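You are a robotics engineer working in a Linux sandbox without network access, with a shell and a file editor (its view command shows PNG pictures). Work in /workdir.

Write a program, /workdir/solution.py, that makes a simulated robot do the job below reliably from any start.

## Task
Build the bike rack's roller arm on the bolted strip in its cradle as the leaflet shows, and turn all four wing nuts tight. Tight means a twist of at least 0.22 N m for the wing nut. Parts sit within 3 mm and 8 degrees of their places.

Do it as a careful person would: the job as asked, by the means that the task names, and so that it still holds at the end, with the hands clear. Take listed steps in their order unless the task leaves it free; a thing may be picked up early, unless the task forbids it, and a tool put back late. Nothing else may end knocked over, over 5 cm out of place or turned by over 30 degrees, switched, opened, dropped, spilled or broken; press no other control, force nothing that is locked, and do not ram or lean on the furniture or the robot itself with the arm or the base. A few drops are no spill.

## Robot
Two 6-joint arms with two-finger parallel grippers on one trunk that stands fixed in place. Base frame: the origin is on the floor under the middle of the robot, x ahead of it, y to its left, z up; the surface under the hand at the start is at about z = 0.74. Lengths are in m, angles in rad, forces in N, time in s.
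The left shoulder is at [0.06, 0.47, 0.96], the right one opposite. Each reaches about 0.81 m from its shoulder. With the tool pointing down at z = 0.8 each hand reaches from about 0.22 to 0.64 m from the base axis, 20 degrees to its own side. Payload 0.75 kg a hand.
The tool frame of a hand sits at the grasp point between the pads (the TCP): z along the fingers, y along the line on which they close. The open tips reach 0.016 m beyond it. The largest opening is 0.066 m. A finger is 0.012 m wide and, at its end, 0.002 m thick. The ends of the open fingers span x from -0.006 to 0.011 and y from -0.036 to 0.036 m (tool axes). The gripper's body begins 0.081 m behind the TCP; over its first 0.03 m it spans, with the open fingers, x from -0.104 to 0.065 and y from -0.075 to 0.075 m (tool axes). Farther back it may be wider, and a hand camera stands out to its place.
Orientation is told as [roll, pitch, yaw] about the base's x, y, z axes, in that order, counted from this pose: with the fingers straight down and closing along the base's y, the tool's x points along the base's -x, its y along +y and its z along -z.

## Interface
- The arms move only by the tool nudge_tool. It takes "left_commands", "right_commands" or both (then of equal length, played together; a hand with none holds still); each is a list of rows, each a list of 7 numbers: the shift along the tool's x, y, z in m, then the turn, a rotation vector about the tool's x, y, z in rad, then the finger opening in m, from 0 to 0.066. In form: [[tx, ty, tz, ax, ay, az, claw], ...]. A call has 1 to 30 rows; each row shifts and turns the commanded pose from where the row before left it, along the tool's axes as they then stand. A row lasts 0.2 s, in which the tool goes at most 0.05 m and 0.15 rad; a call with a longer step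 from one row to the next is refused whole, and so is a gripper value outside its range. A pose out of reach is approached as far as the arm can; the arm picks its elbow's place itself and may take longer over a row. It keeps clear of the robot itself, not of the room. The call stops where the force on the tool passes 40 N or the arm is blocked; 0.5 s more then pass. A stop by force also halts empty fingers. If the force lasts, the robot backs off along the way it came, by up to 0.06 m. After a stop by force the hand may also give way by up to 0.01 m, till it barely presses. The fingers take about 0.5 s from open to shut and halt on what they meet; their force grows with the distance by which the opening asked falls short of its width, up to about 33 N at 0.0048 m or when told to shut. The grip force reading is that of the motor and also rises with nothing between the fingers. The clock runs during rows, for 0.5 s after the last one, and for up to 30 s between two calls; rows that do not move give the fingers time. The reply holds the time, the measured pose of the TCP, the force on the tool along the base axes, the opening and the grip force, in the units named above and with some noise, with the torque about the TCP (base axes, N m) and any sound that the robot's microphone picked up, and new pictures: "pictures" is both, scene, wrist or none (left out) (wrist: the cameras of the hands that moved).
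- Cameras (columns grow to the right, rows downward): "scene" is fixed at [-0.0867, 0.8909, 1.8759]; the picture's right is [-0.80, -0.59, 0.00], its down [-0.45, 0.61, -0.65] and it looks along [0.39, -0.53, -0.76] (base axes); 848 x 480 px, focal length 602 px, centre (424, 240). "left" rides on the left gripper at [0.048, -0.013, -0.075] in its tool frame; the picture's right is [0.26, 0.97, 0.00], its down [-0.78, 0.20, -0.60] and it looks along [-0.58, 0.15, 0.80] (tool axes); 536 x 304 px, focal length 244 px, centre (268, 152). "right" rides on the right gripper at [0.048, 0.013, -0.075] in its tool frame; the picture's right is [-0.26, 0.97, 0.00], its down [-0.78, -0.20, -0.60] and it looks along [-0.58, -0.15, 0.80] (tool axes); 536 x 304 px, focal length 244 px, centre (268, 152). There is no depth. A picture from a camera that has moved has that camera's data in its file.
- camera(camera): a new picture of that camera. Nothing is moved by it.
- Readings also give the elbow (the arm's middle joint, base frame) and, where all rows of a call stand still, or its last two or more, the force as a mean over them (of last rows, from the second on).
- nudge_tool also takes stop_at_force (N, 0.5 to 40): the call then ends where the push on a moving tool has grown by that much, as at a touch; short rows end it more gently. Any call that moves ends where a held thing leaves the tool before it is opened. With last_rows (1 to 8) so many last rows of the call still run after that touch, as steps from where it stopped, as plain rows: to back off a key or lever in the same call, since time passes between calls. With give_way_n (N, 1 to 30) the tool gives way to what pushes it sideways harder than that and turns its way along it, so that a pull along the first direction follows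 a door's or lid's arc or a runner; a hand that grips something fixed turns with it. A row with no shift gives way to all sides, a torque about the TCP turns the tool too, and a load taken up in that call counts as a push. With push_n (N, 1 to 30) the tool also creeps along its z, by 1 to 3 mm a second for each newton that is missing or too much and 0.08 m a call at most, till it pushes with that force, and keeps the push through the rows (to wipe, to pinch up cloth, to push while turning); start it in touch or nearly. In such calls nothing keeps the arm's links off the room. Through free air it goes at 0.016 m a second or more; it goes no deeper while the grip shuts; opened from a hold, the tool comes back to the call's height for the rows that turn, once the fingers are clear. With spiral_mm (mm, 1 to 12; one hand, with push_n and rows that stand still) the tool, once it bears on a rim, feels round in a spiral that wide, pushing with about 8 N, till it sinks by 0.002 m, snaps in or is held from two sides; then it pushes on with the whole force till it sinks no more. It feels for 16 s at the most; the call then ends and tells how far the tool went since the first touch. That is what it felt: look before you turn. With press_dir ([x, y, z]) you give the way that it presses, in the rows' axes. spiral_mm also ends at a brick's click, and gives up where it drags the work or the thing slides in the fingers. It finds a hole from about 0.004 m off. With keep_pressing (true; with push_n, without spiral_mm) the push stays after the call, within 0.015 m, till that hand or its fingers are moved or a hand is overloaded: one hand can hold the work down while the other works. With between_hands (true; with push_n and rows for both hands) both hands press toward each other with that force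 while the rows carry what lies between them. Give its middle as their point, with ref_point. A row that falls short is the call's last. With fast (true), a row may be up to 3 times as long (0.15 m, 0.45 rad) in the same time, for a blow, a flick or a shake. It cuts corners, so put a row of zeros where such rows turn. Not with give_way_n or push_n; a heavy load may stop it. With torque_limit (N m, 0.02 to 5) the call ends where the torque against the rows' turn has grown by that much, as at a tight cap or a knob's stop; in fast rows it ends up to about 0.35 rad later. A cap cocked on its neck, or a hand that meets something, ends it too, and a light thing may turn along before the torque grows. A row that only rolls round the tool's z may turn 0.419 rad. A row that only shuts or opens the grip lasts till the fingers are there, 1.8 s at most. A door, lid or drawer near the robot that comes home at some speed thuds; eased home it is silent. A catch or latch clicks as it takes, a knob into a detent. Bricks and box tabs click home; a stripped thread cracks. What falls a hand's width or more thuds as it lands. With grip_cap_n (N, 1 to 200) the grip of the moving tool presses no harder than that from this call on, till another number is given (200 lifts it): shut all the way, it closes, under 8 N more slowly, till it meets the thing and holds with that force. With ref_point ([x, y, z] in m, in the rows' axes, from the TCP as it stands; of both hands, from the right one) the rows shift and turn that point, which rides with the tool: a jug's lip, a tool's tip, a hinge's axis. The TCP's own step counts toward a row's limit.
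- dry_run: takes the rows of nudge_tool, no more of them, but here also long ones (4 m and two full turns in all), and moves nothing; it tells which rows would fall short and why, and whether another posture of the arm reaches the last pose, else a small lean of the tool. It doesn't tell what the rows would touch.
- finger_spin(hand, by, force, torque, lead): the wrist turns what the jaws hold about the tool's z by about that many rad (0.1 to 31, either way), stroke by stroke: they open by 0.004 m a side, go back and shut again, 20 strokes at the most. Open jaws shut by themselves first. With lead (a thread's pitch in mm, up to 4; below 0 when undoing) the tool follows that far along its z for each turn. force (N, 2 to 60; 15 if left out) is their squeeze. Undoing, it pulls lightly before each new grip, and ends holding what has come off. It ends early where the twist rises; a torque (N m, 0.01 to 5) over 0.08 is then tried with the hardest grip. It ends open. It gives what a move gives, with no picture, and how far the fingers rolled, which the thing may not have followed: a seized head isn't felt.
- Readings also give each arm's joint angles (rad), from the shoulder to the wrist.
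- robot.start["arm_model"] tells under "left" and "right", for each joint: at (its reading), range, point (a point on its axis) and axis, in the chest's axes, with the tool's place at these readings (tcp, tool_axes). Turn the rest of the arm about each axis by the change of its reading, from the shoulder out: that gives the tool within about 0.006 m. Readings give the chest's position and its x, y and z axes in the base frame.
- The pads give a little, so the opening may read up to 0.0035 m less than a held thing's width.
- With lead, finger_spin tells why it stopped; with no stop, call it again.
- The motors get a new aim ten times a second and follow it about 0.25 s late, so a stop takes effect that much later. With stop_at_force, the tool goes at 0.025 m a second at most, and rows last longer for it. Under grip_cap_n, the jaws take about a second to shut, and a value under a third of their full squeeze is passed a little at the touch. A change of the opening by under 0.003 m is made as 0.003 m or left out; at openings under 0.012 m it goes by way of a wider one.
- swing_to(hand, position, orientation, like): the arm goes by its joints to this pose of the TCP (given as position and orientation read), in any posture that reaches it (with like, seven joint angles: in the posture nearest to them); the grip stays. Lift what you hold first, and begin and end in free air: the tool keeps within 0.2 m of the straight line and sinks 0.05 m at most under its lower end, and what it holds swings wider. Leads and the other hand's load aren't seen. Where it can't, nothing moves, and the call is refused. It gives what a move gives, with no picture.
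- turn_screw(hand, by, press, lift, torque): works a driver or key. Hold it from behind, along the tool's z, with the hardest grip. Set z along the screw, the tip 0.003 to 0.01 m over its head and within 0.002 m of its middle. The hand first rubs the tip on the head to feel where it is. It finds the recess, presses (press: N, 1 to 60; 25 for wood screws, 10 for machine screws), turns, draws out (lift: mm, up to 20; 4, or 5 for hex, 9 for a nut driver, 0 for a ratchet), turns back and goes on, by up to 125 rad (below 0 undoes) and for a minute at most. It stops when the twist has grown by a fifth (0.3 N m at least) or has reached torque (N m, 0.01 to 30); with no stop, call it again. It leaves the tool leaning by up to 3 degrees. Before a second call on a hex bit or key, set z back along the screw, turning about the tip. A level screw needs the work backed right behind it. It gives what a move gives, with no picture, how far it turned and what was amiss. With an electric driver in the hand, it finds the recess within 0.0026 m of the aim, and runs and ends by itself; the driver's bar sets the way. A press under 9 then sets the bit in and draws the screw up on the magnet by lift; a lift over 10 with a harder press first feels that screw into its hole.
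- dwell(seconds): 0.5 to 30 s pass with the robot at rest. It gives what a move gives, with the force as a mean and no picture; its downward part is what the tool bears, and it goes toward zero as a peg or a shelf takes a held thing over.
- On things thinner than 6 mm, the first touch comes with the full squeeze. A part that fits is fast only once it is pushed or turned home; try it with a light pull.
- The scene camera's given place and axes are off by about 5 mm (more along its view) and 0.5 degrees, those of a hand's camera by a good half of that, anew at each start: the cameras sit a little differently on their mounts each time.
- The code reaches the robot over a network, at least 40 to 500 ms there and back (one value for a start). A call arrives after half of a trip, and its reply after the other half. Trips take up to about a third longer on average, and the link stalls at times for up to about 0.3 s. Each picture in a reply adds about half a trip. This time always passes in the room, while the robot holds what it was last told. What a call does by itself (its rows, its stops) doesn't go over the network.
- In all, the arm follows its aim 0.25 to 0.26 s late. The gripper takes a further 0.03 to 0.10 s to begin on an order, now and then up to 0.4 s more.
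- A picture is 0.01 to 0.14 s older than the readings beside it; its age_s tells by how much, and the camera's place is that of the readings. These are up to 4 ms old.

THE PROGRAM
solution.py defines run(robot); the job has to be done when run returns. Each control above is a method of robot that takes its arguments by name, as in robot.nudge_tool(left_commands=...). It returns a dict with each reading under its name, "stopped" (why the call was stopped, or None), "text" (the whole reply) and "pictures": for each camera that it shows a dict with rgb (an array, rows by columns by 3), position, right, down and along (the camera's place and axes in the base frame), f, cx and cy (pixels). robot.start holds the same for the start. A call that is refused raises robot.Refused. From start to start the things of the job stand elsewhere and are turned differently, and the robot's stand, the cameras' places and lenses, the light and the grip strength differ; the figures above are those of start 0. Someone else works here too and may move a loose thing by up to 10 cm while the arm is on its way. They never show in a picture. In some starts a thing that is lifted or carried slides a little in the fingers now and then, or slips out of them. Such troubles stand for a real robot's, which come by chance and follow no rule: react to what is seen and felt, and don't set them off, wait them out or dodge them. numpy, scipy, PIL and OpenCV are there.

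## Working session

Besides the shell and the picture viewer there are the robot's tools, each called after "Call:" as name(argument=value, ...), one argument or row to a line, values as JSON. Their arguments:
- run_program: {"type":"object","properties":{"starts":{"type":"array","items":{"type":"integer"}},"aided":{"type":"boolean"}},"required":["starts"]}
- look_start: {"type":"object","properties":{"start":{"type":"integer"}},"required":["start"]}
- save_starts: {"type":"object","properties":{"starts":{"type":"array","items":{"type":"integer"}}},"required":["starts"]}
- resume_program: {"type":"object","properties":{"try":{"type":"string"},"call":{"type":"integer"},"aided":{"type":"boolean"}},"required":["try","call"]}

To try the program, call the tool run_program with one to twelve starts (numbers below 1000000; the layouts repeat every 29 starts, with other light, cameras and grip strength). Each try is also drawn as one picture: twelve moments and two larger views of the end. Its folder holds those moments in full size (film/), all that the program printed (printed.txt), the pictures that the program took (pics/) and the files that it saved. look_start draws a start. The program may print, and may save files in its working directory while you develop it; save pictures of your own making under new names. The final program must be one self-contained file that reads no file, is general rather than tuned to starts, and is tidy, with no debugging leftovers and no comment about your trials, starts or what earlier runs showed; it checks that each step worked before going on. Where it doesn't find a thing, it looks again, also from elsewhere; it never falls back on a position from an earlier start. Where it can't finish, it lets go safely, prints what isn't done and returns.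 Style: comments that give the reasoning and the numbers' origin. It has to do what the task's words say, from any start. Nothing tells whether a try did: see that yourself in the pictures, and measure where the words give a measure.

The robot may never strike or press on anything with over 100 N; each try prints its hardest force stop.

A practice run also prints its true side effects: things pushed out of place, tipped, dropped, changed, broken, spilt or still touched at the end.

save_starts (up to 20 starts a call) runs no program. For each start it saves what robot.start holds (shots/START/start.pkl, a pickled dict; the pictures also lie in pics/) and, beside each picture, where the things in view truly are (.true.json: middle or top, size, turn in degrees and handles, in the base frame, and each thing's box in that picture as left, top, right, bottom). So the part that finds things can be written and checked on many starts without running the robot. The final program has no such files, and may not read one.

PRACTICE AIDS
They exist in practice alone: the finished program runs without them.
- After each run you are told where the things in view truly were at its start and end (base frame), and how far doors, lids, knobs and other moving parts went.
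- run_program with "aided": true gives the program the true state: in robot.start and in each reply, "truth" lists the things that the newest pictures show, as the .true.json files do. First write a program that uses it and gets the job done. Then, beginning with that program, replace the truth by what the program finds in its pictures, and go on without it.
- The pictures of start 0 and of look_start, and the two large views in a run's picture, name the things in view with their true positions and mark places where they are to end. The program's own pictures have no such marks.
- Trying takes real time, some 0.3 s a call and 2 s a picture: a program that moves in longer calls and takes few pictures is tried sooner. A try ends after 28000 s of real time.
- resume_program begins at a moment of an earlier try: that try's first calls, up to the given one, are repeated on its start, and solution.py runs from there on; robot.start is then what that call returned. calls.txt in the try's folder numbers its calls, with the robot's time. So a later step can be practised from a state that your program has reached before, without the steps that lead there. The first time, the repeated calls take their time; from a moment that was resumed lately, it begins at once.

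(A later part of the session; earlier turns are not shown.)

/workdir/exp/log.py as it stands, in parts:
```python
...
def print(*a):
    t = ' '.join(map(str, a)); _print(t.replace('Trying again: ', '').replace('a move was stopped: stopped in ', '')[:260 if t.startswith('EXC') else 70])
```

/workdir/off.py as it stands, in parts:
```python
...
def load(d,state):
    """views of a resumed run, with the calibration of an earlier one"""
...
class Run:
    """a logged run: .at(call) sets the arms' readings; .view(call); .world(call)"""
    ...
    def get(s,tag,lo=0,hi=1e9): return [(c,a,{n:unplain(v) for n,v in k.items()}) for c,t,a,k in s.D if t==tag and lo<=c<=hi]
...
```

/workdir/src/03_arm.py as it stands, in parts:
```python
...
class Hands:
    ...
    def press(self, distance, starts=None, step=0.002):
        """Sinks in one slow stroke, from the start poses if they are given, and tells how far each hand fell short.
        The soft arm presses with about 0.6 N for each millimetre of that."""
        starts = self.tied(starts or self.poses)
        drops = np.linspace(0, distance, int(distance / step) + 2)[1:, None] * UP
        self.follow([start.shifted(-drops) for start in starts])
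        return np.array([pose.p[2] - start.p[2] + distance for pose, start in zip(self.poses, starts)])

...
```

```bash
cd /workdir && python3 d.py 040_start60 all 1085 1160 | cut -c1-220; sed -n 1120,1136p runs/040_start60/calls.txt | cut -c1-300; cat runs/040_start60/printed.txt; ls runs/040_start60
```

```text
1088 arrived off=[-0.2 -0.2 -1.2]
1089 nut 1 1 share=0.49 score=0.74 now=[0.4 -0.2 0.0][0 0 2] height=[0.3]
1091 nut 1 2 share=0.48 score=0.73 now=[0.2 0.4 0.7][1 0 -0] height=[1.3]
1093 astride off=[-0.4 0.6 1.4] spin=-1.05
1097 stroke spin=-1.05 2.84 torque=-0.04 stopped=
1101 arrived off=[1.2 0.6 -2.1]
1102 nut 1 1 share=0.50 score=0.73 now=[-0.1 -0.2 -0.0][0 1 3] height=[0.5]
1104 nut 1 2 share=0.48 score=0.70 now=[0.6 0.6 1.6][-0 -1 -0] height=[1.9]
1106 astride off=[0.4 0.8 0.5] spin=-1.08
1110 stroke spin=-1.08 2.11 torque=-0.01 stopped=stopped in row 6 (le
1110 pull spin=211.35 torque=0.01 width=[21.4] drift=0.00
1111 pull spin=216.58 torque=0.44 width=[21.4] drift=0.00
1112 pull spin=220.24 torque=0.51 width=[21.8] drift=0.00
1113 pull spin=221.94 torque=0.51 width=[21.8] drift=0.00
1114 pull spin=224.25 torque=0.50 width=[22.0] drift=0.00
1115 pull spin=226.37 torque=0.58 width=[22.1] drift=0.00
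1117 move wing nut 2 left cost=12.29 at=[0.360 0.532 0.750]t159 stop=[0.340 0.567 0.750]t159 tool=[0.360 0.529 0.778]t180
1122 arrived off=[-0.3 -0.3 -0.2]
1123 recognise wing nut scores=0.31 0.26 shares=0.51 0.49 now=[1.8 0.4 0.1][-2 -0 -2] [2.0 -0.9 -3.1][-5 -1 -3]
1130 trouble a move was stopped: stopped in row 9 (left hand): the force on the tool passed its limit at 40 N (the readings are from after the stop); the commanded pose is now the measured one
1133 move wing nut 2 left cost=9.56 at=[0.362 0.532 0.750]t161 stop=[0.342 0.567 0.750]t161 tool=[0.362 0.529 0.778]t180
1135 arrived off=[0.8 0.0 -1.3]
1136 recognise wing nut scores=0.12 0.09 shares=0.22 0.21 now=[1.6 2.7 -0.1][-1 0 -3] [-2.2 -2.6 -3.4][-16 -1 2]
1138 arrived off=[-0.5 -0.3 0.0]
1141 arrived off=[-0.2 -0.7 -0.1]
1144 arrived off=[-0.0 -0.3 0.6]
1147 arrived off=[-0.9 0.5 -0.1]
1148 found wing nut at=[0.355 0.550 0.748]t92 score=0.70
1148 move wing nut 2 left cost=2.22 at=[0.355 0.550 0.747]t90 stop=[0.359 -0.024 0.753]t14 tool=[0.355 0.538 0.757]t157
1151 arrived off=[0.5 -0.1 0.7]
1152 recognise wing nut scores=0.79 0.76 shares=0.79 0.79 now=[2.0 0.6 0.3][-1 1 -1] [1.9 0.6 0.1][-1 1 -1]
1159 at grasp off=[-0.2 0.5 -1.4] tool=[0.357 0.539 0.757]t157
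1160 closed width=[37.8] expected=[39.0]
1120 2380.2 s nudge_tool
1121 2381.8 s nudge_tool
1122 2382.9 s nudge_tool
1123 2383.9 s nudge_tool
1124 2390.9 s nudge_tool
1125 2392.6 s nudge_tool
1126 2393.8 s nudge_tool
1127 2394.9 s nudge_tool
1128 2396.0 s nudge_tool
1129 2397.0 s nudge_tool
1130 2399.6 s nudge_tool
1131 2400.9 s nudge_tool
1132 2402.1 s nudge_tool
1133 2403.2 s nudge_tool
1134 2432.2 s nudge_tool
1135 2433.3 s nudge_tool
1136 2434.4 s nudge_tool
row 3 (left hand): the held thing left the tool; the commanded pose is
the wing nut has slipped out of the left hand.
row 9 (left hand): the force on the tool passed its limit at 40 N (the
The roller arm is built and its four wing nuts are tight.
calls.txt
dbg.pkl
film
film.png
log.pkl
pics
printed.txt
solution.py
```

```bash
cd /workdir && cat exp/log.py; cat off.py | head -60; cat src/09_plan.py | sed -n 1,300p
```

```text
import pickle, time, traceback, sys
np.set_printoptions(precision=4, suppress=True, linewidth=200)
LOG = []; DBG = []; STATES = []
def plain(v):
    if isinstance(v, Pose): return ('pose', v.p.copy(), v.R.copy())
    if isinstance(v, (list, tuple)): return [plain(x) for x in v]
    return v
def dbg(tag, *a, **k):
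    if tag == 'state': return STATES.append((len(LOG) - 1, a[1:], state_of(a[0])))
    DBG.append((len(LOG) - 1, tag, plain(a), {n: plain(v) for n, v in k.items()}))
class Logged:
    def __init__(s, robot):
        s.r = robot; s.start = robot.start; s.Refused = robot.Refused; s.log = LOG; LOG.append(('start', {}, robot.start))
    def __getattr__(s, name):
        def call(**kw):
            r = getattr(s.r, name)(**kw); s.log.append((name, kw, r)); return r
        return call
    def dump(s):
        pickle.dump(s.log, open('log.pkl', 'wb')); pickle.dump((DBG, STATES), open('dbg.pkl', 'wb'))
_run = globals().get('run')
def run(robot):
    robot = Logged(robot)
    try: main(robot)
    except Exception as e: print("EXC", repr(e)[:150], [(f.name, f.lineno) for f in traceback.extract_tb(e.__traceback__)][3:])
    finally: robot.dump()
_print = print
def print(*a):
    t = ' '.join(map(str, a)); _print(t.replace('Trying again: ', '').replace('a move was stopped: stopped in ', '')[:260 if t.startswith('EXC') else 70])
# offline harness: rebuilds arms and views from a log
import pickle,glob,time
for f in sorted(glob.glob('/workdir/src/*.py')): exec(compile(open(f).read(),f,'exec'))
from dev import tile
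np.set_printoptions(precision=4,suppress=True,linewidth=190)
class Fake: pass
def replay(d):
    L=pickle.load(open(d+'/log.pkl','rb')); r=Fake(); r.start=L[0][2]
    arms=[Arm(r,s) for s in('left','right')]; V=[]; T={}
    for i,(n,kw,rep) in enumerate(L):
        if 'left_position' in rep:
            for a in arms: a.read(rep)
        for t in rep.get('truth',[]): T[(t['name'],tuple(t['centre']))]=t
        for a in arms:
            if i and a.side in rep.get('pictures',{}):
                v=View(a,rep['pictures'][a.side]); v.call=i; v.truth=rep.get('truth'); V.append(v)
    return L,arms,V,list(T.values())
def wire(im,v,P,col=(255,0,255),s=1,closed=True):
    if (v.camera.into(P)[:,2]<.01).any(): return
    cv2.polylines(im,[np.round(((v.project(P)+.5)*s-.5)*16).astype(np.int32)],closed,col,1,cv2.LINE_AA,4)
def dots(im,uv,col=(255,0,255),s=1):
    for u in uv: cv2.circle(im,tuple(np.round((u+.5)*s-.5).astype(int)),0,col,-1)
def load(d,state):
    """views of a resumed run, with the calibration of an earlier one"""
    S=pickle.load(open(state+'/state.pkl','rb')); L=pickle.load(open(d+'/log.pkl','rb'))
    r=Fake(); r.start=pickle.load(open('/workdir/shots/%d/start.pkl'%(int(state.split('_start')[1])),'rb'))
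    arms=[Arm(r,s) for s in('left','right')]; V=[]
    for a,e in zip(arms,S['errors']): a.error=e
    for i,(n,kw,rep) in enumerate(L):
        if 'left_position' in rep:
            for a in arms: a.read(rep)
        for a in arms:
            if i and a.side in rep.get('pictures',{}):
                v=View(a,rep['pictures'][a.side]); v.call=i; v.truth=rep.get('truth'); V.append(v)
    B=Bench(arms); B.ends=True; B.places=S['places']; B.bleed=S['bleed']
    return arms,B,Pose(*S['G']),V
def show(v,bodies,at,half=40,s=4,cols=((255,0,255),(0,255,0),(0,255,255))):
    c=np.round(v.project(at)).astype(int); M=np.float32([[s,0,-(c[0]-half)*s+(s-1)/2],[0,s,-(c[1]-half)*s+(s-1)/2]])
    im=cv2.warpAffine(np.ascontiguousarray(v.rgb),M,(2*half*s,2*half*s),flags=cv2.INTER_CUBIC)
    for k,b in enumerate(bodies):
        uv=v.project(b.pose.out(b.shape.points[b.shape.contour(b.pose.into(v.camera.p))]))
        for u in uv[sample(v.free,uv)>.5]: cv2.circle(im,tuple(np.round(M@[*u,1]).astype(int)),1 if s>3 else 0,cols[k%len(cols)],-1)
    return np.ascontiguousarray(im[::-1,::-1])
def mm(v): return np.round(np.array(v)*1e3,1)
KINDS={'nylon washer':WASHER,'rack roller':ROLLER,'short spacer':SHORT,'long spacer':LONG,'rope pulley':PULLEY,'wing nut':NUT}
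def survey_dir(s): return glob.glob('/workdir/runs/01[789]_start%d'%s)[0]
def cal(s,pics=True):
    """calibrated survey of layout s: arms, bench, views, truth (centres in my frame)"""
    d=survey_dir(s); S=pickle.load(open(d+'/state.pkl','rb')); c='/workdir/cache/%d.pkl'%s
    import os
    if not os.path.exists(c):
        L,arms,V,T=replay(d); B=Bench(arms); B.ends=True; B.places=S['places']; B.bleed=S['bleed']
        for a,e in zip(arms,S['errors']): a.error=e
        for v in V: v.update()
        B.adjust(V,(3,2),arms=False,moved=())
        for a in arms: a.robot=None; a.reply=None
        G=Pose(*S['G'])
        for t in T: t['true']=t['centre']; t['centre']=G.out(t['centre'])
        os.makedirs('/workdir/cache',exist_ok=True)
        pickle.dump(dict(T=T,views=[(v.arm.side,v.width,v.q,v.play,v.rgb,v.f,v.centre) for v in V],start={k:v for k,v in L[0][2].items()}),open(c,'wb'))


# ---------------------------------------------------------------- choosing grasps

PAD_X = 0.003           # the middle of the fingertips, along the tool's x
NO_WAY = np.inf         # the cost of what can't be done
PUT_DOWN = 1.2          # the cost of putting a part down on the way; a grasp without any drawback costs 0
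RESCUE = 4.5            # the cost of pinching a nut by one wing, which takes two more moves
DRAG = 8.0              # the cost of dragging a part to where it can be taken
WING_WIDTH = 0.01
YAWS = about(2, np.arange(12) * np.pi / 6)


def opening_for(width):
    return min(width + 0.012, OPEN)


def lean_of(poses):
    return angle_between(poses.z, -UP)


def pad_margin(points):
    """How far inside a fingertip's outline points of the tool's axes lie."""
    x, back = points[..., 0], 0.0157 - points[..., 2]
    return np.min([back, 0.008 + 0.2 * back - x, x + 0.0016 + 0.36 * back], 0)


def wing_cost(grasps):
    """The more of both wing tips the pads cover, the firmer a nut sits in them."""
    tips = [[x, way * 0.0193, z] for way in (1, -1) for x in (-0.001, 0.001) for z in np.linspace(0.002, 0.008, 5)]
    covered = ramp(pad_margin(grasps.inv().out(tips)), -0.0005, 0.002).reshape(-1, 2, 10).mean(2).min(1)
    return np.where(covered > 0.3, 2 * (1 - covered) ** 2 + 0.5 * np.abs(grasps.R[:, 0, 1]), NO_WAY)


def reach_cost(arm, poses, rise):
    """What it costs an arm to work at these poses and to rise from them: nothing while its joints are well inside their limits."""
    low, high = (arm.inverse(poses.shifted(height * UP)) - arm.error[:6] for height in (0, rise))
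    room = np.minimum(joint_room(low), joint_room(high) + 0.08)
    smooth = np.abs(high - low)[..., 3] < 0.9
    return np.where((room > 0.02) & smooth, 4 * np.maximum(0.22 - room, 0), NO_WAY)


def table_cost(arm, tools):
    """The same for poses near the table, where upright fingers that close level are best."""
    cost = reach_cost(arm, tools, 0.1) + 0.8 * lean_of(tools) ** 2 + 2 * tools.R[..., 2, 1] ** 2
    return np.where(arm.room(backed(tools, 0.045)) > 0, cost, NO_WAY)


def resting(kind, foot, turned):
    """The pose of a part with these axes that touches a level surface, its middle over a point of it."""
    return Pose(foot - (kind.shape.corners @ turned[2]).min() * UP, turned)


def any_stop(world, arm, kind, grasp):
    """A pose on the free table for a part in this grasp, with the fingers about upright. None if there is none."""
    turned = TOOL_DOWN @ grasp.R.T
    if kind is NUT and turned[2, 2] < -0.8:     # on its head: leaning, so that it falls onto its side
        turned = turn(0.5 * np.sign(turned[2, 0] + 1e-9) * turned[:, 1]) @ turned
    elif kind is NUT:       # on its foot, if a lean of the hand gets it there
        leaning = about(1, np.linspace(-0.7, 0.7, 9)) @ turned
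        turned = leaning[leaning[:, 2, 2].argmax()] if leaning[:, 2, 2].max() > 0.85 else turned
    else:                   # on its end or on its side, whichever is nearer
        z = turned[:, 2]
        turned = axes(z * ([0, 0, 1] if abs(z[2]) > 0.6 else [1, 1, 0]), turned[:, 1])
    stops = [resting(kind, foot, about(2, yaw) @ turned) for foot in world.free_spots(0.05) for yaw in np.arange(8) * np.pi / 4]
    # A lying nut is taken from its wings' side, so these should point sideways, to the nearer shoulder.
    cost = np.array([table_cost(arm, stop @ grasp) + abs(norm(stop.p - arm.shoulder) - 0.47)
                     - (kind is NUT) * stop.z[1] * np.sign(stop.p[1]) for stop in stops])
    clear = (stops[k] for k in np.argsort(cost) if cost[k] < NO_WAY
             and world.clearance(arm, (stops[k] @ grasp).shifted(0.01 * UP)[None], opening_for(kind.width))[0] > 0.004)
    return next(clear, None)


class Grasps:
    """All ways to hold a kind of part, as tool poses in the part's axes. The fingers always close across the
    hole's axis, so that the hole stays free; a nut is held by its wing tips. A `style` is a lean of the fingers
    against that axis with a place of the pads on the part. Turns of the part multiply each style."""

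    def __init__(self, kind):
        end = kind.length / 2
        # A hold: the height on the part, the place on the pads (the tool's x and z) that meets it there, and a cost.
        if kind is NUT:
            holds = [(0.005, PAD_X + x, z, 0.0) for x in (-0.0025, 0, 0.0025) for z in (0.0125, 0.0095, 0.0065)]
        elif end < 0.01:
            holds = [(0.0, PAD_X, 0.0135, 0.3), (0.0, PAD_X, 0.0105, 0.0)]
        else:
            upper = max(end - 0.014, 0.003)
            holds = [(upper, PAD_X, 0.002, 0.0), (upper, PAD_X, 0.008, 0.15), (upper, PAD_X, 0.012, 0.7), (end - 0.008, PAD_X, 0.008, 0.35)]
        lean, height, x, z, cost = np.array([(a, *hold) for a in np.radians(np.arange(-120, 121, 7.5)) for hold in holds]).T
        tool = about(1, -lean) @ TOOL_DOWN
        self.styles = Pose(height[:, None] * UP - apply(tool, np.c_[x, 0 * x, z]), tool)
        if kind is NUT:     # lying on one wing, a nut is askew by 18 degrees; friction holds it so
            turns = about(2, np.add.outer([0, np.pi], [-0.3, -0.15, 0, 0.15, 0.3]).ravel())
        else:
            turns = about(2, np.linspace(0, 2 * np.pi, 8 if kind.sides == 8 else 36, endpoint=False))
            turns = np.vstack([turns, about(0, np.pi) @ turns])
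        self.style, which = (index.ravel() for index in np.indices((len(lean), len(turns))))
        self.turn = turns[which]
        self.poses = Pose(np.zeros(3), self.turn) @ self.styles[self.style]
        self.cost = cost[self.style]


GRASPS = {kind: Grasps(kind) for kind in (WASHER, ROLLER, PULLEY, SHORT, LONG, NUT)}


class Move:
    """A part with the arm that takes it, the grasp (the tool's pose in the part's axes), the width that the fingers
    close on (0: they drag it), and the pose at which it is put down (None: on the bolt)."""

    def __init__(self, cost, part=None, arm=None, grasp=None, width=None, stop=None):
        self.cost, self.part, self.arm, self.grasp, self.width, self.stop = cost, part, arm, grasp, width, stop


class Planner:
    """Weighs the ways to get a part of one kind from where it lies onto a bolt."""

    def __init__(self, world, kind, index):
        self.world, self.kind, self.index, self.grasps = world, kind, index, GRASPS[kind]
        self.style_cost = functools.cache(lambda arm, style: self.setting(arm, self.grasps.styles[style], 4)[0])
        self.least_cost = functools.cache(lambda arm: self.hovers(arm, self.grasps.styles[:, None])[1].min(1))

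    def options(self, arm, pose):
        """The grasps that an arm can reach on a part lying at this pose: their numbers, the tool's poses, and a first cost."""
        index = np.flatnonzero(self.grasps.poses.z @ pose.R[2] < -0.5)
        tools, short = self.world.on_floor(pose @ self.grasps.poses[index], opening_for(self.kind.width))
        cost = table_cost(arm, tools) + self.grasps.cost[index] + (wing_cost(pose.inv() @ tools) if self.kind is NUT else 300 * short)
        good = (cost < NO_WAY) & (short < (0.004 if self.kind is NUT else 0.003))
        return index[good], tools[good], cost[good]

    @staticmethod
    def doubt(part, count):
        """Random costs for so many grasps on a part that has been missed before, so that the same one isn't tried for ever."""
        return np.random.default_rng(int(10 * part.failures)).uniform(0, min(int(part.failures), 2), count)

    def hovers(self, arm, grasp):
        """The tool poses that hold the part over the bolt, all round it, with a first cost for each."""
        bolt = self.world.bolt(self.index).p
        tools = Pose((*bolt[:2], BOLT_TIP + self.kind.length / 2), about(2, np.arange(48) * np.pi / 24)) @ grasp
        # The camera has to look down at the strip to tell where the bolt is. A nut needs the best of views, as it sits on the tip only.
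        sight = (tools.R @ arm.mount.z)[..., 2]
        cost = reach_cost(arm, tools.shifted(-0.008 * UP), 0.045) + 0.35 * lean_of(tools) ** 2 + 4 * np.maximum(sight + 0.35, 0)
        return tools, np.where((self.kind is NUT) & (lean_of(tools) > 0.7), NO_WAY, cost)

    def setting(self, arm, grasp, tries=8):
        """The best way to set the part, held by this grasp, on the bolt: its cost, the tool's axes, and the height
        to which the part's underside can be lowered."""
        world, kind = self.world, self.kind
        seat = world.seat(self.index, kind)
        tools, cost = self.hovers(arm, grasp)
        drops = np.linspace(0, BOLT_TIP - seat, int((BOLT_TIP - seat) / 0.007) + 2)
        best = (NO_WAY, None, None)
        for k in np.argsort(cost)[:2 * tries:2]:
            if cost[k] >= best[0]:
                break
            down = tools[k].shifted(-drops[:, None] * UP)
            gap = np.minimum(world.clearance(arm, down, opening_for(kind.width)), world.clearance(arm, down, kind.width))
            free = np.logical_and.accumulate((gap > 0.003) & (arm.room(down) > 0)).sum()
            if free and drops[free - 1] >= min(0.018, drops[-1]):
                fall = drops[-1] - drops[free - 1]
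                total = cost[k] + 15 * max(fall - 0.02, 0)
                if total < best[0]:
                    best = (total, tools.R[k], seat + fall)
        return best

    def crowding(self, arm, part, tools, width):
        """The cost of what stands near the hand at these poses on a part, and on its way to them."""
        world, wide = self.world, opening_for(width)
        cost = np.where(world.clearance(arm, tools, wide, but=[part]) > -0.0005, 0.0, NO_WAY)
        # The fingertips may touch the table. With the hand 4 mm higher, what is left near it stands beside it.
        lifted = tools.shifted(0.004 * UP)
        gap = np.full(len(cost), 0.01)
        for poses, opening, but in ((lifted, wide, []), (lifted, width, [part]), (backed(lifted, 0.015), wide, []),
                                    (backed(lifted, 0.04), wide, []), (lifted.shifted(0.02 * UP), wide, [part])):
            live = np.flatnonzero((cost < NO_WAY) & (gap > 0.0012))
            if len(live):
                gap[live] = np.minimum(gap[live], world.clearance(arm, poses[live], opening, but=but))
        return np.where(gap > 0.0012, cost + 250 * np.maximum(0.004 - gap, 0), NO_WAY)

    def direct(self, arm, part, limit):
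        """The cheapest grasp on a part that also sets it on the bolt. The dear checks are made in order of promise."""
        index, tools, cost = self.options(arm, part.pose)
        style, cost = self.grasps.style[index], cost + self.doubt(part, len(cost))
        bound = cost + self.least_cost(arm)[style]
        order, best = np.argsort(bound), Move(limit)
        for first in range(0, min(len(order), 800), 20):
            batch = order[first:first + 20]
            batch = batch[bound[batch] < best.cost]
            if len(batch) == 0:
                break
            for k, crowded in zip(batch, self.crowding(arm, part, tools[batch], self.kind.width)):
                if bound[k] + crowded < best.cost and cost[k] + crowded + self.style_cost(arm, style[k]) < best.cost:
                    best = Move(cost[k] + crowded + self.style_cost(arm, style[k]), part, arm, part.pose.inv() @ tools[k], self.kind.width)
        return best

    def onward(self, pose):
        """A first cost of taking the part from this pose to the bolt."""
        options = [(arm, *self.options(arm, pose)) for arm in self.world.arms]
        return min((cost + self.least_cost(arm)[self.grasps.style[index]]).min(initial=NO_WAY) for arm, index, _, cost in options)

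    def stops(self):
        """Poses on the free table at which a part can be put down, with the cost of going on from there."""
        kind, stops = self.kind, []
        for foot in self.world.free_spots(kind.shape.radius * 0.6 + 0.035):
            if kind is NUT:
                # A nut's weight is so low that it falls onto its foot from a tilt of up to 45 degrees.
                onward = min(self.onward(resting(kind, foot, yaw)) for yaw in YAWS[:6:2])
                stops += [(onward + extra, resting(kind, foot, yaw @ about(1, tilt)))
                          for yaw in YAWS for tilt, extra in ((0, 0), (0.25, 0.05), (0.45, 0.3), (0.6, 0.9))]
            else:
                turns = [YAWS[0]] + [yaw @ about(0, np.pi / 2) for yaw in YAWS[:6] if kind.length > kind.width]
                stops += [(self.onward(pose), pose) for pose in (resting(kind, foot, turned) for turned in turns)]
        return sorted(stops, key=lambda stop: stop[0])

    def detour(self, arm, part, limit):
        """The cheapest move of a part to a place on the table from which the job goes on well."""
        kind, grasps, best = self.kind, self.grasps, Move(limit)
        index, tools, cost = self.options(arm, part.pose)
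        cost += self.doubt(part, len(cost))
        few = np.argsort(cost)[:500]
        if len(few) == 0:
            return best
        cost[few] += self.crowding(arm, part, tools[few], kind.width)
        # Only the style matters for putting down, so the cheapest grasp of each will do.
        pick, pick_cost = np.zeros(len(grasps.styles.p), int), np.full(len(grasps.styles.p), NO_WAY)
        for k in few[np.argsort(-cost[few])]:
            pick[grasps.style[index[k]]], pick_cost[grasps.style[index[k]]] = k, cost[k] + PUT_DOWN
        for onward, pose in self.stops:
            if onward + pick_cost.min() >= best.cost:
                break
            down, down_tools, down_cost = self.options(arm, pose)
            # Putting down needs less care than taking, so it counts half.
            total = onward + pick_cost[grasps.style[down]] + 0.5 * down_cost
            batch = np.argsort(total)[:12]
            batch = batch[total[batch] < best.cost]
            if len(batch):
                total = total[batch] + 0.5 * self.crowding(arm, Part(kind, pose), down_tools[batch].shifted(0.002 * UP), kind.width)
                if total.min() < best.cost:
                    put = down[batch[total.argmin()]]
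                    take = pick[grasps.style[put]]
                    best = Move(total.min(), part, arm, part.pose.inv() @ tools[take], kind.width,
                                pose @ Pose(R=grasps.turn[put] @ grasps.turn[index[take]].T))
        return best

    def rescue(self, arm, nut, limit):
        """A nut that lies against a peg or a board's edge can't be taken by its wing tips. It is pinched across
        one wing and laid on the free table. (Its hub is no good for that: a finger would wedge between the wings.)"""
        world, best = self.world, Move(limit)
        leans = np.radians(np.arange(-40, 41, 10))
        for way in (1, -1) if self.kind is NUT else ():
            point, along = nut.pose.out((0, way * 0.0133, 0.0012)), nut.pose.R @ (0, way * 0.56, 0.83)
            level = axes(-UP, np.outer([1, -1], np.cross(UP, along)))
            turns = (level[:, None, None] @ about(1, leans)[:, None] @ about(0, leans[2:-2])).reshape(-1, 3, 3)
            pads = [[PAD_X + x, 0, z] for x in (-0.002, 0, 0.002) for z in (0.01, 0.013)]
            tools = Pose(np.vstack([point - apply(turns, pad) for pad in pads]), np.vstack([turns] * len(pads)))
            tools = world.on_floor(tools, opening_for(WING_WIDTH))[0]
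            cost = RESCUE + table_cost(arm, tools) + 250 * np.maximum(0.004 - pad_margin(tools.inv().out([point])[:, 0]), 0)
            few = np.argsort(cost)[:120]
            cost = cost[few] + self.crowding(arm, nut, tools[few], WING_WIDTH) + self.doubt(nut, len(few))
            if cost.min() < best.cost:
                best = Move(cost.min(), nut, arm, nut.pose.inv() @ tools[few[cost.argmin()]], WING_WIDTH)
        if best.part:
            best.stop = any_stop(world, arm, NUT, best.grasp)
        return best if best.stop else Move(limit)

    def drag(self, arm, part, limit):
        """A part that is hemmed in or too far off for any grasp is drawn 4 cm under the shut fingertips, to where it has more room."""
        world, corners, ways = self.world, part.pose.out(self.kind.shape.corners), heading(np.arange(12) * np.pi / 6)
        leans = turn(np.vstack([0 * UP] + [lean * ways for lean in (0.2, 0.4, 0.6, 0.8, 1.0)]))
        turns = (leans[:, None] @ axes(-UP, ways)).reshape(-1, 3, 3)
        tools = Pose(np.r_[part.pose.p[:2], corners[:, 2].max()] - apply(turns, (PAD_X, 0, 0.015)), turns)
        tools = tools[table_cost(arm, tools) < NO_WAY]
        best = Move(limit)
        if len(tools.p):
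            tools = tools[np.minimum(world.clearance(arm, backed(tools, 0.04), opening_for(0)), world.clearance(arm, tools, 0, but=[part])) > 0.002]
        for way, doubt in zip(ways, self.doubt(part, len(ways))) if len(tools.p) else ():
            steps = np.linspace(0, 0.04, 5)[:, None] * way
            room = np.array([min(body.gap(corners + step + 0.001 * UP, 0.04).min() for body in world.bodies([part])) for step in steps])
            # Ways that end with more room, come nearer to the shoulder and carry on from the last drag cost less.
            cost = (DRAG + table_cost(arm, tools) + table_cost(arm, tools.shifted(steps[-1])) + doubt
                    + 40 * (0.04 - room[-1]) + 4 + dot(way, unit(part.pose.p - arm.shoulder) - 3 * part.dragged))
            for k in np.argsort(cost)[:20] if room.min() > min(room[0], 0.002) - 0.001 else ():
                if cost[k] < best.cost and world.clearance(arm, tools[k].shifted(steps), 0, but=[part]).min() > 0.002:
                    best = Move(cost[k], part, arm, part.pose.inv() @ tools[k], 0, part.pose.shifted(steps[-1]))
        return best

    def plan(self, parts):
        """Chooses one of these parts, an arm and a grasp. If no arm can bring it to the bolt well in one go,
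        it also chooses a pose on the table at which the part is to be put down first."""
        best = Move(NO_WAY)
        for way, least in ((self.direct, 0), (self.detour, PUT_DOWN), (self.rescue, RESCUE), (self.drag, DRAG)):
            for part, arm in sorted(((part, arm) for part in parts for arm in self.world.arms),
                                    key=lambda pair: norm(pair[0].pose.p - pair[1].shoulder)):
                # A part that has dropped onto the work is in the way there, and goes first.
                extra = part.failures + (1.5 * part.stops if least else 0) - 3 * self.world.on_shelf(part.pose.p)
                if best.cost > least + extra:
                    move = way(arm, part, best.cost - extra)
                    if move.part:
                        best, move.cost = move, move.cost + extra
        return best
```

```bash
cd /workdir && cat > t106.py <<'E'
import pickle,numpy as np,sys
np.set_printoptions(precision=3,suppress=True,linewidth=200)
L=pickle.load(open('runs/040_start60/log.pkl','rb'))
for i in range(1121,1137):
    n,kw,r=L[i]
    print(i,n,len(kw.get('left_commands',[])),np.array(r['left_position']),np.array(r['left_force']).round(0),r['left_width'],(r['stopped'] or '')[:30],[(np.array(t['centre']),t.get('size')) for t in r.get('truth',[]) if t['name']=='wing nut' and t['centre'][1]>0.45])
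E
python3 t106.py; python3 - <<'E'
import pickle,numpy as np
from PIL import Image
L=pickle.load(open('/workdir/runs/040_start60/log.pkl','rb'))
ims=[L[i][2]['pictures']['left']['rgb'] for i in (1123,1136)]
Image.fromarray(np.vstack(ims)).resize((1072,1216),Image.BICUBIC).save('/workdir/pics/v.png')
E
```

```text
1121 nudge_tool 4 [0.359 0.536 0.847] [1. 0. 4.] 0.0661  [(array([0.361, 0.535, 0.751]), [0.039, 0.016, 0.022])]
1122 nudge_tool 1 [0.359 0.532 0.822] [2. 1. 3.] 0.0661  [(array([0.361, 0.535, 0.751]), [0.039, 0.016, 0.022])]
1123 nudge_tool 1 [0.359 0.532 0.822] [0. 1. 4.] 0.0661  [(array([0.361, 0.535, 0.751]), [0.039, 0.016, 0.022])]
1124 nudge_tool 1 [0.359 0.531 0.821] [ 1. -0.  2.] 0.0  [(array([0.361, 0.535, 0.751]), [0.039, 0.016, 0.022])]
1125 nudge_tool 4 [0.359 0.532 0.793] [-5. -1.  4.] 0.0  [(array([0.361, 0.535, 0.751]), [0.039, 0.016, 0.022])]
1126 nudge_tool 2 [0.361 0.532 0.783] [-4. -2.  4.] 0.0  [(array([0.361, 0.535, 0.751]), [0.039, 0.016, 0.022])]
1127 nudge_tool 1 [0.363 0.532 0.78 ] [2. 0. 4.] 0.0  [(array([0.361, 0.535, 0.751]), [0.039, 0.016, 0.022])]
1128 nudge_tool 1 [0.363 0.533 0.779] [ 2.  0. 14.] 0.0  [(array([0.361, 0.536, 0.751]), [0.039, 0.016, 0.022])]
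1129 nudge_tool 1 [0.363 0.533 0.779] [ 2.  1. 17.] 0.0  [(array([0.361, 0.536, 0.751]), [0.039, 0.016, 0.022])]
1130 nudge_tool 16 [0.364 0.535 0.779] [0. 1. 2.] 0.0004 stopped in row 9 (left hand):  [(array([0.36 , 0.536, 0.751]), [0.039, 0.016, 0.022])]
1131 nudge_tool 1 [0.365 0.534 0.779] [-0.  0.  0.] 0.0122  [(array([0.359, 0.539, 0.751]), [0.039, 0.016, 0.022])]
1132 nudge_tool 2 [0.362 0.534 0.803] [ 0.  1. -6.] 0.0122  [(array([0.356, 0.553, 0.748]), [0.039, 0.016, 0.022])]
1133 nudge_tool 1 [0.362 0.534 0.806] [-0. -0. -7.] 0.0122  [(array([0.356, 0.553, 0.748]), [0.039, 0.016, 0.022])]
1134 nudge_tool 1 [0.366 0.535 0.81 ] [ 2.  1. -3.] 0.0661  [(array([0.356, 0.553, 0.748]), [0.039, 0.016, 0.022])]
1135 nudge_tool 1 [0.362 0.533 0.821] [ 7.  2. -5.] 0.0661  [(array([0.356, 0.553, 0.748]), [0.039, 0.016, 0.022])]
1136 nudge_tool 1 [0.362 0.533 0.821] [ 6.  1. -5.] 0.0661  [(array([0.356, 0.553, 0.748]), [0.039, 0.016, 0.022])]
```

View /workdir/pics/v.png

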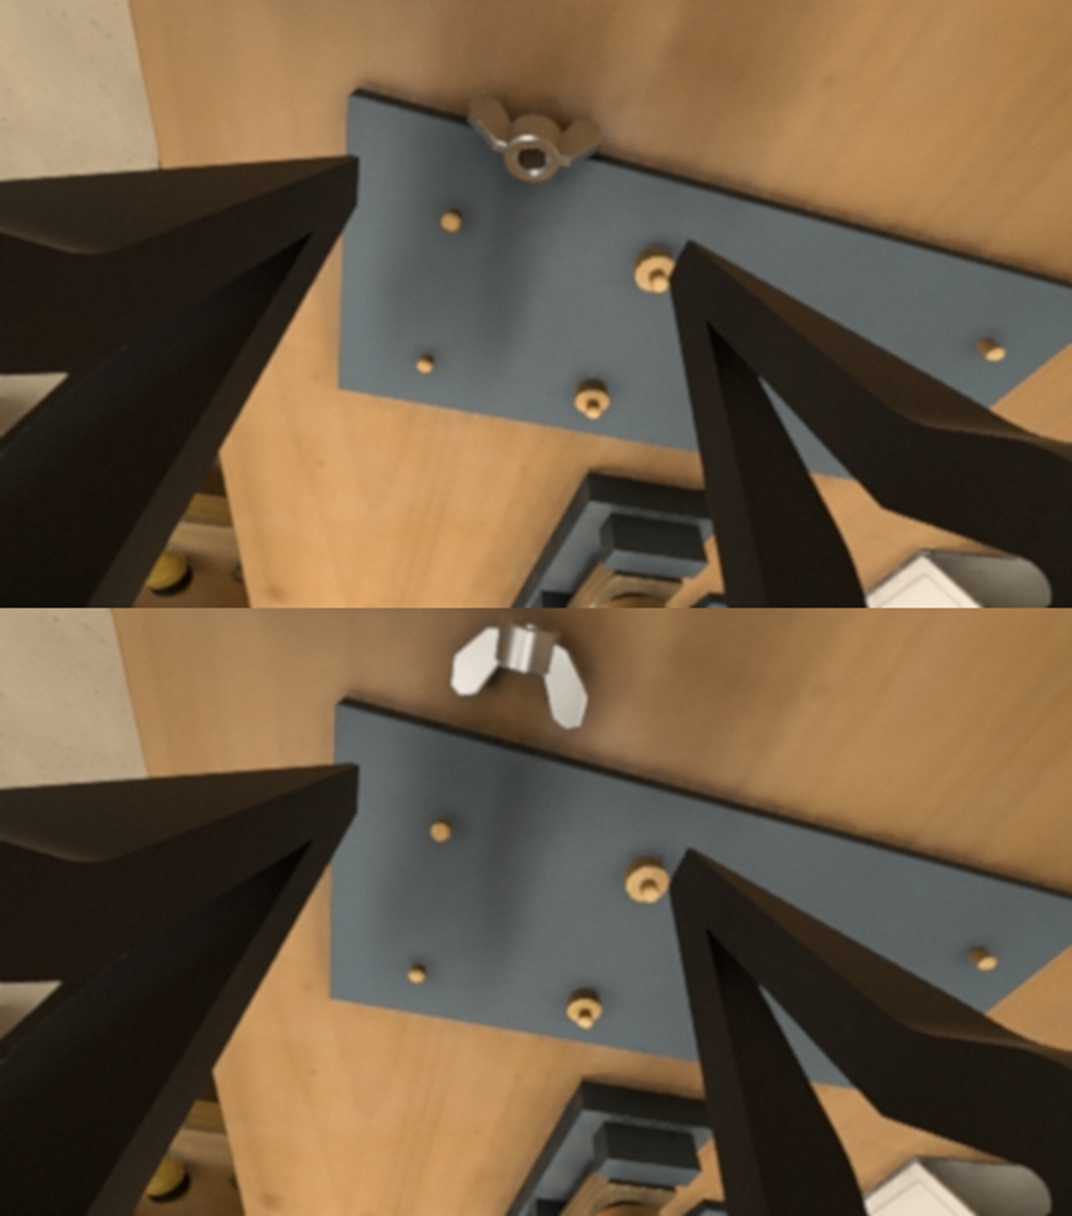

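```bash
cd /workdir && cat runs/040_start67/printed.txt; python3 d.py 040_start67 pressed,nut,trouble,move,bolt 0 9999 | grep -n "wing nut\|trouble" | tail -30 | cut -c1-200; sed -n 60,200p off.py; python3 - <<'E'
import pickle,numpy as np
R=pickle.load(open('/tmp/press.pkl','rb')); print(R[:2])
E
```

```text
the wing nut is not to be seen on its bolt.
a bolt is not to be seen where it was.
Giving up: no wing nut could be brought onto bolt 3. Not done: wing nu
37:462 move wing nut 0 left cost=0.00 at=[0.398 0.504 0.760]t0 stop=None tool=[0.398 0.507 0.771]t180
39:488 pressed wing nut depth=[4.5] off=[1.2 -0.9 9.5] tilt=0.06
40:490 pressed wing nut depth=[6.0] off=[2.7 -0.7 8.0] tilt=0.04
100:635 move wing nut 3 right cost=4.71 at=[0.408 -0.386 0.748]t90 stop=[0.355 -0.172 0.748]t90 tool=[0.398 -0.373 0.765]t180
101:663 move wing nut 3 right cost=3.87 at=[0.355 -0.172 0.748]t90 stop=[0.405 -0.122 0.753]t26 tool=[0.360 -0.179 0.759]t170
102:688 move wing nut 3 right cost=0.00 at=[0.401 -0.122 0.751]t0 stop=None tool=[0.396 -0.120 0.765]t180
104:712 pressed wing nut depth=[6.3] off=[0.4 0.8 7.7] tilt=0.02
132:863 move wing nut 1 right cost=4.77 at=[0.364 -0.244 0.748]t90 stop=[0.355 -0.172 0.748]t90 tool=[0.355 -0.257 0.765]t180
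133:888 move wing nut 1 right cost=3.92 at=[0.355 -0.177 0.746]t115 stop=[0.405 0.028 0.753]t26 tool=[0.363 -0.186 0.755]t147
134:914 move wing nut 1 left cost=0.08 at=[0.405 0.022 0.751]t0 stop=None tool=[0.405 0.027 0.762]t165
136:941 pressed wing nut depth=[8.6] off=[0.1 -0.2 5.4] tilt=0.28
138:953 pressed wing nut depth=[3.9] off=[0.4 -2.5 10.1] tilt=0.02
139:955 pressed wing nut depth=[4.0] off=[0.3 -2.4 10.0] tilt=0.01
141:965 pressed wing nut depth=[4.2] off=[2.0 -2.2 9.8] tilt=0.00
142:967 pressed wing nut depth=[5.3] off=[1.8 -3.1 8.7] tilt=0.02
152:979 trouble the wing nut is not to be seen on its bolt
161:997 move wing nut 1 left cost=4.99 at=[0.353 0.451 0.747]t90 stop=[0.374 0.175 0.748]t90 tool=[0.338 0.448 0.756]t180
162:1037 move wing nut 1 left cost=2.75 at=[0.371 0.175 0.746]t120 stop=[0.424 0.226 0.753]t26 tool=[0.373 0.188 0.754]t143
163:1063 move wing nut 1 left cost=0.11 at=[0.421 0.220 0.751]t0 stop=None tool=[0.417 0.214 0.761]t165
167:1085 trouble a bolt is not to be seen where it was
168:1119 move wing nut 1 left cost=0.58 at=[0.374 0.177 0.751]t0 stop=None tool=[0.374 0.177 0.766]t165
170:1144 pressed wing nut depth=[1.2] off=[3.4 -0.5 12.8] tilt=0.09
172:1154 pressed wing nut depth=[7.8] off=[-0.6 -0.8 6.2] tilt=0.02
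        pickle.dump(dict(T=T,views=[(v.arm.side,v.width,v.q,v.play,v.rgb,v.f,v.centre) for v in V],start={k:v for k,v in L[0][2].items()}),open(c,'wb'))
    C=pickle.load(open(c,'rb')); r=Fake(); r.start=C['start']; arms=[Arm(r,x) for x in('left','right')]
    for a,e in zip(arms,S['errors']): a.error=e; a.q=a.motors_for(Pose((0.27,0.47*a.sign,1.05),TOOL_DOWN))
    B=Bench(arms); B.ends=True; B.places=S['places']; B.bleed=S['bleed']; V=[]
    for side,w,q,play,rgb,f,c in C['views'] if pics else ():
        a=arms[side=='right']; cam=a.forward(q)@a.mount; a.width=w
        v=View(a,dict(position=cam.p,along=cam.z,down=cam.R[:,1],rgb=rgb,f=f,cx=c[0]+.5,cy=c[1]+.5)); v.play=play; v.update(); V.append(v)
    return arms,B,V,C['T']
exec(open('/workdir/exp/common.py').read().replace('def mm','def _mm'))
def dbg(*a,**k): pass
class Run:
    """a logged run: .at(call) sets the arms' readings; .view(call); .world(call)"""
    def __init__(s,name):
        s.d=sorted(glob.glob('/workdir/runs/%s*'%name))[0]; s.L=pickle.load(open(s.d+'/log.pkl','rb')); s.D,s.S=pickle.load(open(s.d+'/dbg.pkl','rb'))
        r=Fake(); r.start=s.L[0][2]
        if 'left' not in r.start.get('pictures',{}) or 'arm_model' not in r.start: r.start=pickle.load(open(sorted(glob.glob('/workdir/runs/*_start%s/log.pkl'%s.d.split('_start')[1]))[0],'rb'))[0][2]
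        s.arms=[Arm(r,x) for x in('left','right')]
        if s.S: s.world(s.S[0][0])
    def world(s,call): s.W=world_of([st for c,_,st in s.S if c<=call][-1],s.arms); s.at(call); return s.W
    def at(s,c):
        for a in s.arms: a.read(s.L[c][2])
        return [a for a in s.arms if a.side+'_commands' in s.L[c][1]]
    def view(s,c,side=None):
        s.at(c); P=s.L[c][2]['pictures']; side=side or [k for k in P if k!='scene'][0]; v=View(s.arms[side=='right'],P[side]); v.truth=s.L[c][2].get('truth'); v.call=c; return v
    def get(s,tag,lo=0,hi=1e9): return [(c,a,{n:unplain(v) for n,v in k.items()}) for c,t,a,k in s.D if t==tag and lo<=c<=hi]
    def trace(s,lo,hi,ref):
        for c in range(lo,hi+1):
            for a in s.at(c): print(c,a.side[0],mm(a.pose.p-ref),'F',a.force,'T',a.torque,'w',mm(a.width),len(s.L[c][1][a.side+'_commands']),s.L[c][2]['stopped'] or '')
def unplain(v):
    if isinstance(v,(tuple,list)) and len(v)==3 and isinstance(v[0],str) and v[0]=='pose': return Pose(v[1],v[2])
    return [unplain(x) for x in v] if isinstance(v,list) else v
[('030_start12', 549, np.float64(3.086311195805259), np.float64(2.3596110403160457), np.float64(0.2288503928041515), np.float64(3.041381265149127), 891.0, 14, 'pressed'), ('030_start12', 551, np.float64(7.141855034179179), np.float64(1.0216521479758272), np.float64(0.04428748715145641), np.float64(1.1180339887498827), 888.0, 1, 'nut')]
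```

```bash
cd /workdir && cat t105.py; python3 d.py 040_start67 all 965 998 | cut -c1-200; cat > t107.py <<'E'
from off import *
R=Run('040_start67')
for c in (971,972,973,974,975,976,977,978):
    if 'pictures' in R.L[c][2] and R.L[c][2]['pictures']: print(c, list(R.L[c][2]['pictures']))
ims=[R.L[c][2]['pictures']['left']['rgb'] for c in range(966,980) if R.L[c][2].get('pictures') and 'left' in R.L[c][2]['pictures']]
from PIL import Image
Image.fromarray(np.vstack([np.hstack(ims[:2]),np.hstack(ims[2:4])])).save('pics/v.png')
E
python3 t107.py
```

```text
# nut presses: what was measured against the truth
from off import *
import sys,os
rows=[]
for d in sorted(glob.glob('runs/03[013789]*')+glob.glob('runs/040*')):
    R=Run(d[5:]); P=[(c,a,k) for c,a,k in R.get('pressed') if a[0]=='wing nut']
    for n,(c,a,k) in enumerate(P):
        T=R.L[c][2].get('truth') or []; nuts=[t for t in T if t['name']=='wing nut' and t['centre'][2]>.882]; strip=[t for t in T if t['name'] in('top strip',)]
        if not nuts or not strip: continue
        W=R.world(c); arm=[x for x in R.at(c)][0]; t=min(nuts,key=lambda t:norm(t['centre']-arm.pose.p)); s=strip[0]
        ax=heading(np.radians(s['yaw'])); off=min(((np.array(t['centre'])-s['centre']+y*ax)[:2] for y in BOLT_Y),key=norm)
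        nxt=[tag for cc,tag,aa,kk in R.D if cc>c and tag in('pressed','nut','bolt','trouble')][:1]
        rows.append((d[5:],c,1e3*k['depth'],1e3*norm(k['off'][0,:2]),k['tilt'],1e3*norm(off),1e3*t['centre'][2],t['tilt'],nxt[0] if nxt else ''))
pickle.dump(rows,open('/tmp/press.pkl','wb'))
965 held wing nut share=0.60 count=83 now=[-0.0 -0.0 -0.1][-0 -1 -0]
965 pressed wing nut depth=[4.2] off=[2.0 -2.2 9.8] tilt=0.00
967 held wing nut share=0.58 count=83 now=[-0.4 0.1 0.5][-1 -2 0]
967 pressed wing nut depth=[5.3] off=[1.8 -3.1 8.7] tilt=0.02
972 nut 1 1 share=0.20 score=0.39 now=[0.3 0.2 -0.1][-1 1 1] height=[5.7]
972 nut 1 1 share=0.19 score=0.37 now=[0.1 0.1 -0.0][2 2 13] height=[5.9]
972 nut 1 1 share=0.46 score=0.69 now=[17.9 -1.0 -0.1][-3 -8 67] height=[5.9]
975 arrived off=[0.8 -0.5 -3.1]
977 nut 1 1 share=0.13 score=0.16 now=[4.1 -1.5 0.1][-1 -7 -4] height=[6.8]
977 nut 1 1 share=0.19 score=0.21 now=[4.4 0.2 0.1][-4 -3 35] height=[6.8]
977 nut 1 1 share=0.31 score=0.41 now=[-10.3 -1.3 -0.5][-3 -7 56] height=[6.2]
979 nut 1 2 share=0.16 score=0.00 now=[-0.2 -0.5 6.2][5 -8 -0] height=[13.5]
979 nut 1 2 share=0.20 score=0.29 now=[1.9 -0.3 -0.4][-2 -18 179] height=[6.9]
979 nut 1 2 share=0.23 score=0.29 now=[-10.6 -1.0 -0.1][-4 -6 56] height=[7.0]
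979 trouble the wing nut is not to be seen on its bolt
981 arrived off=[-0.6 0.0 0.5]
984 arrived off=[-0.3 -1.4 1.1]
985 bolt 1 score=0.22 share=0.21 count=160 now=[-14.6 3.3 -0.4][0 0 -1]
985 nut 1 1 share=0.12 score=0.16 now=[-0.7 -1.6 -0.7][5 -1 -24] height=[6.4]
985 nut 1 1 share=0.15 score=0.24 now=[-1.7 -0.1 -1.5][0 -5 96] height=[5.5]
985 nut 1 1 share=0.22 score=0.39 now=[-8.8 0.0 -1.7][1 -21 -0] height=[6.1]
985 bolt 1 score=0.20 share=0.15 count=160 now=[-1.0 0.5 -0.7][0 -0 -0]
985 nut 1 1 share=0.34 score=0.36 now=[-0.3 2.8 -3.1][3 0 -1] height=[3.9]
985 nut 1 1 share=0.33 score=0.37 now=[-0.2 1.9 -2.0][-1 3 -179] height=[5.0]
985 nut 1 1 share=0.41 score=0.57 now=[8.2 -3.8 2.8][-2 10 115] height=[10.0]
987 arrived off=[-1.3 -1.2 0.8]
990 arrived off=[-1.9 -0.5 -1.7]
993 arrived off=[0.9 0.1 2.4]
996 arrived off=[-0.8 -1.6 -0.1]
997 found wing nut at=[0.484 0.140 0.751]t179 score=0.46
997 move wing nut 1 left cost=4.99 at=[0.353 0.451 0.747]t90 stop=[0.374 0.175 0.748]t90 tool=[0.338 0.448 0.756]t180
972 ['left']
977 ['left']
```

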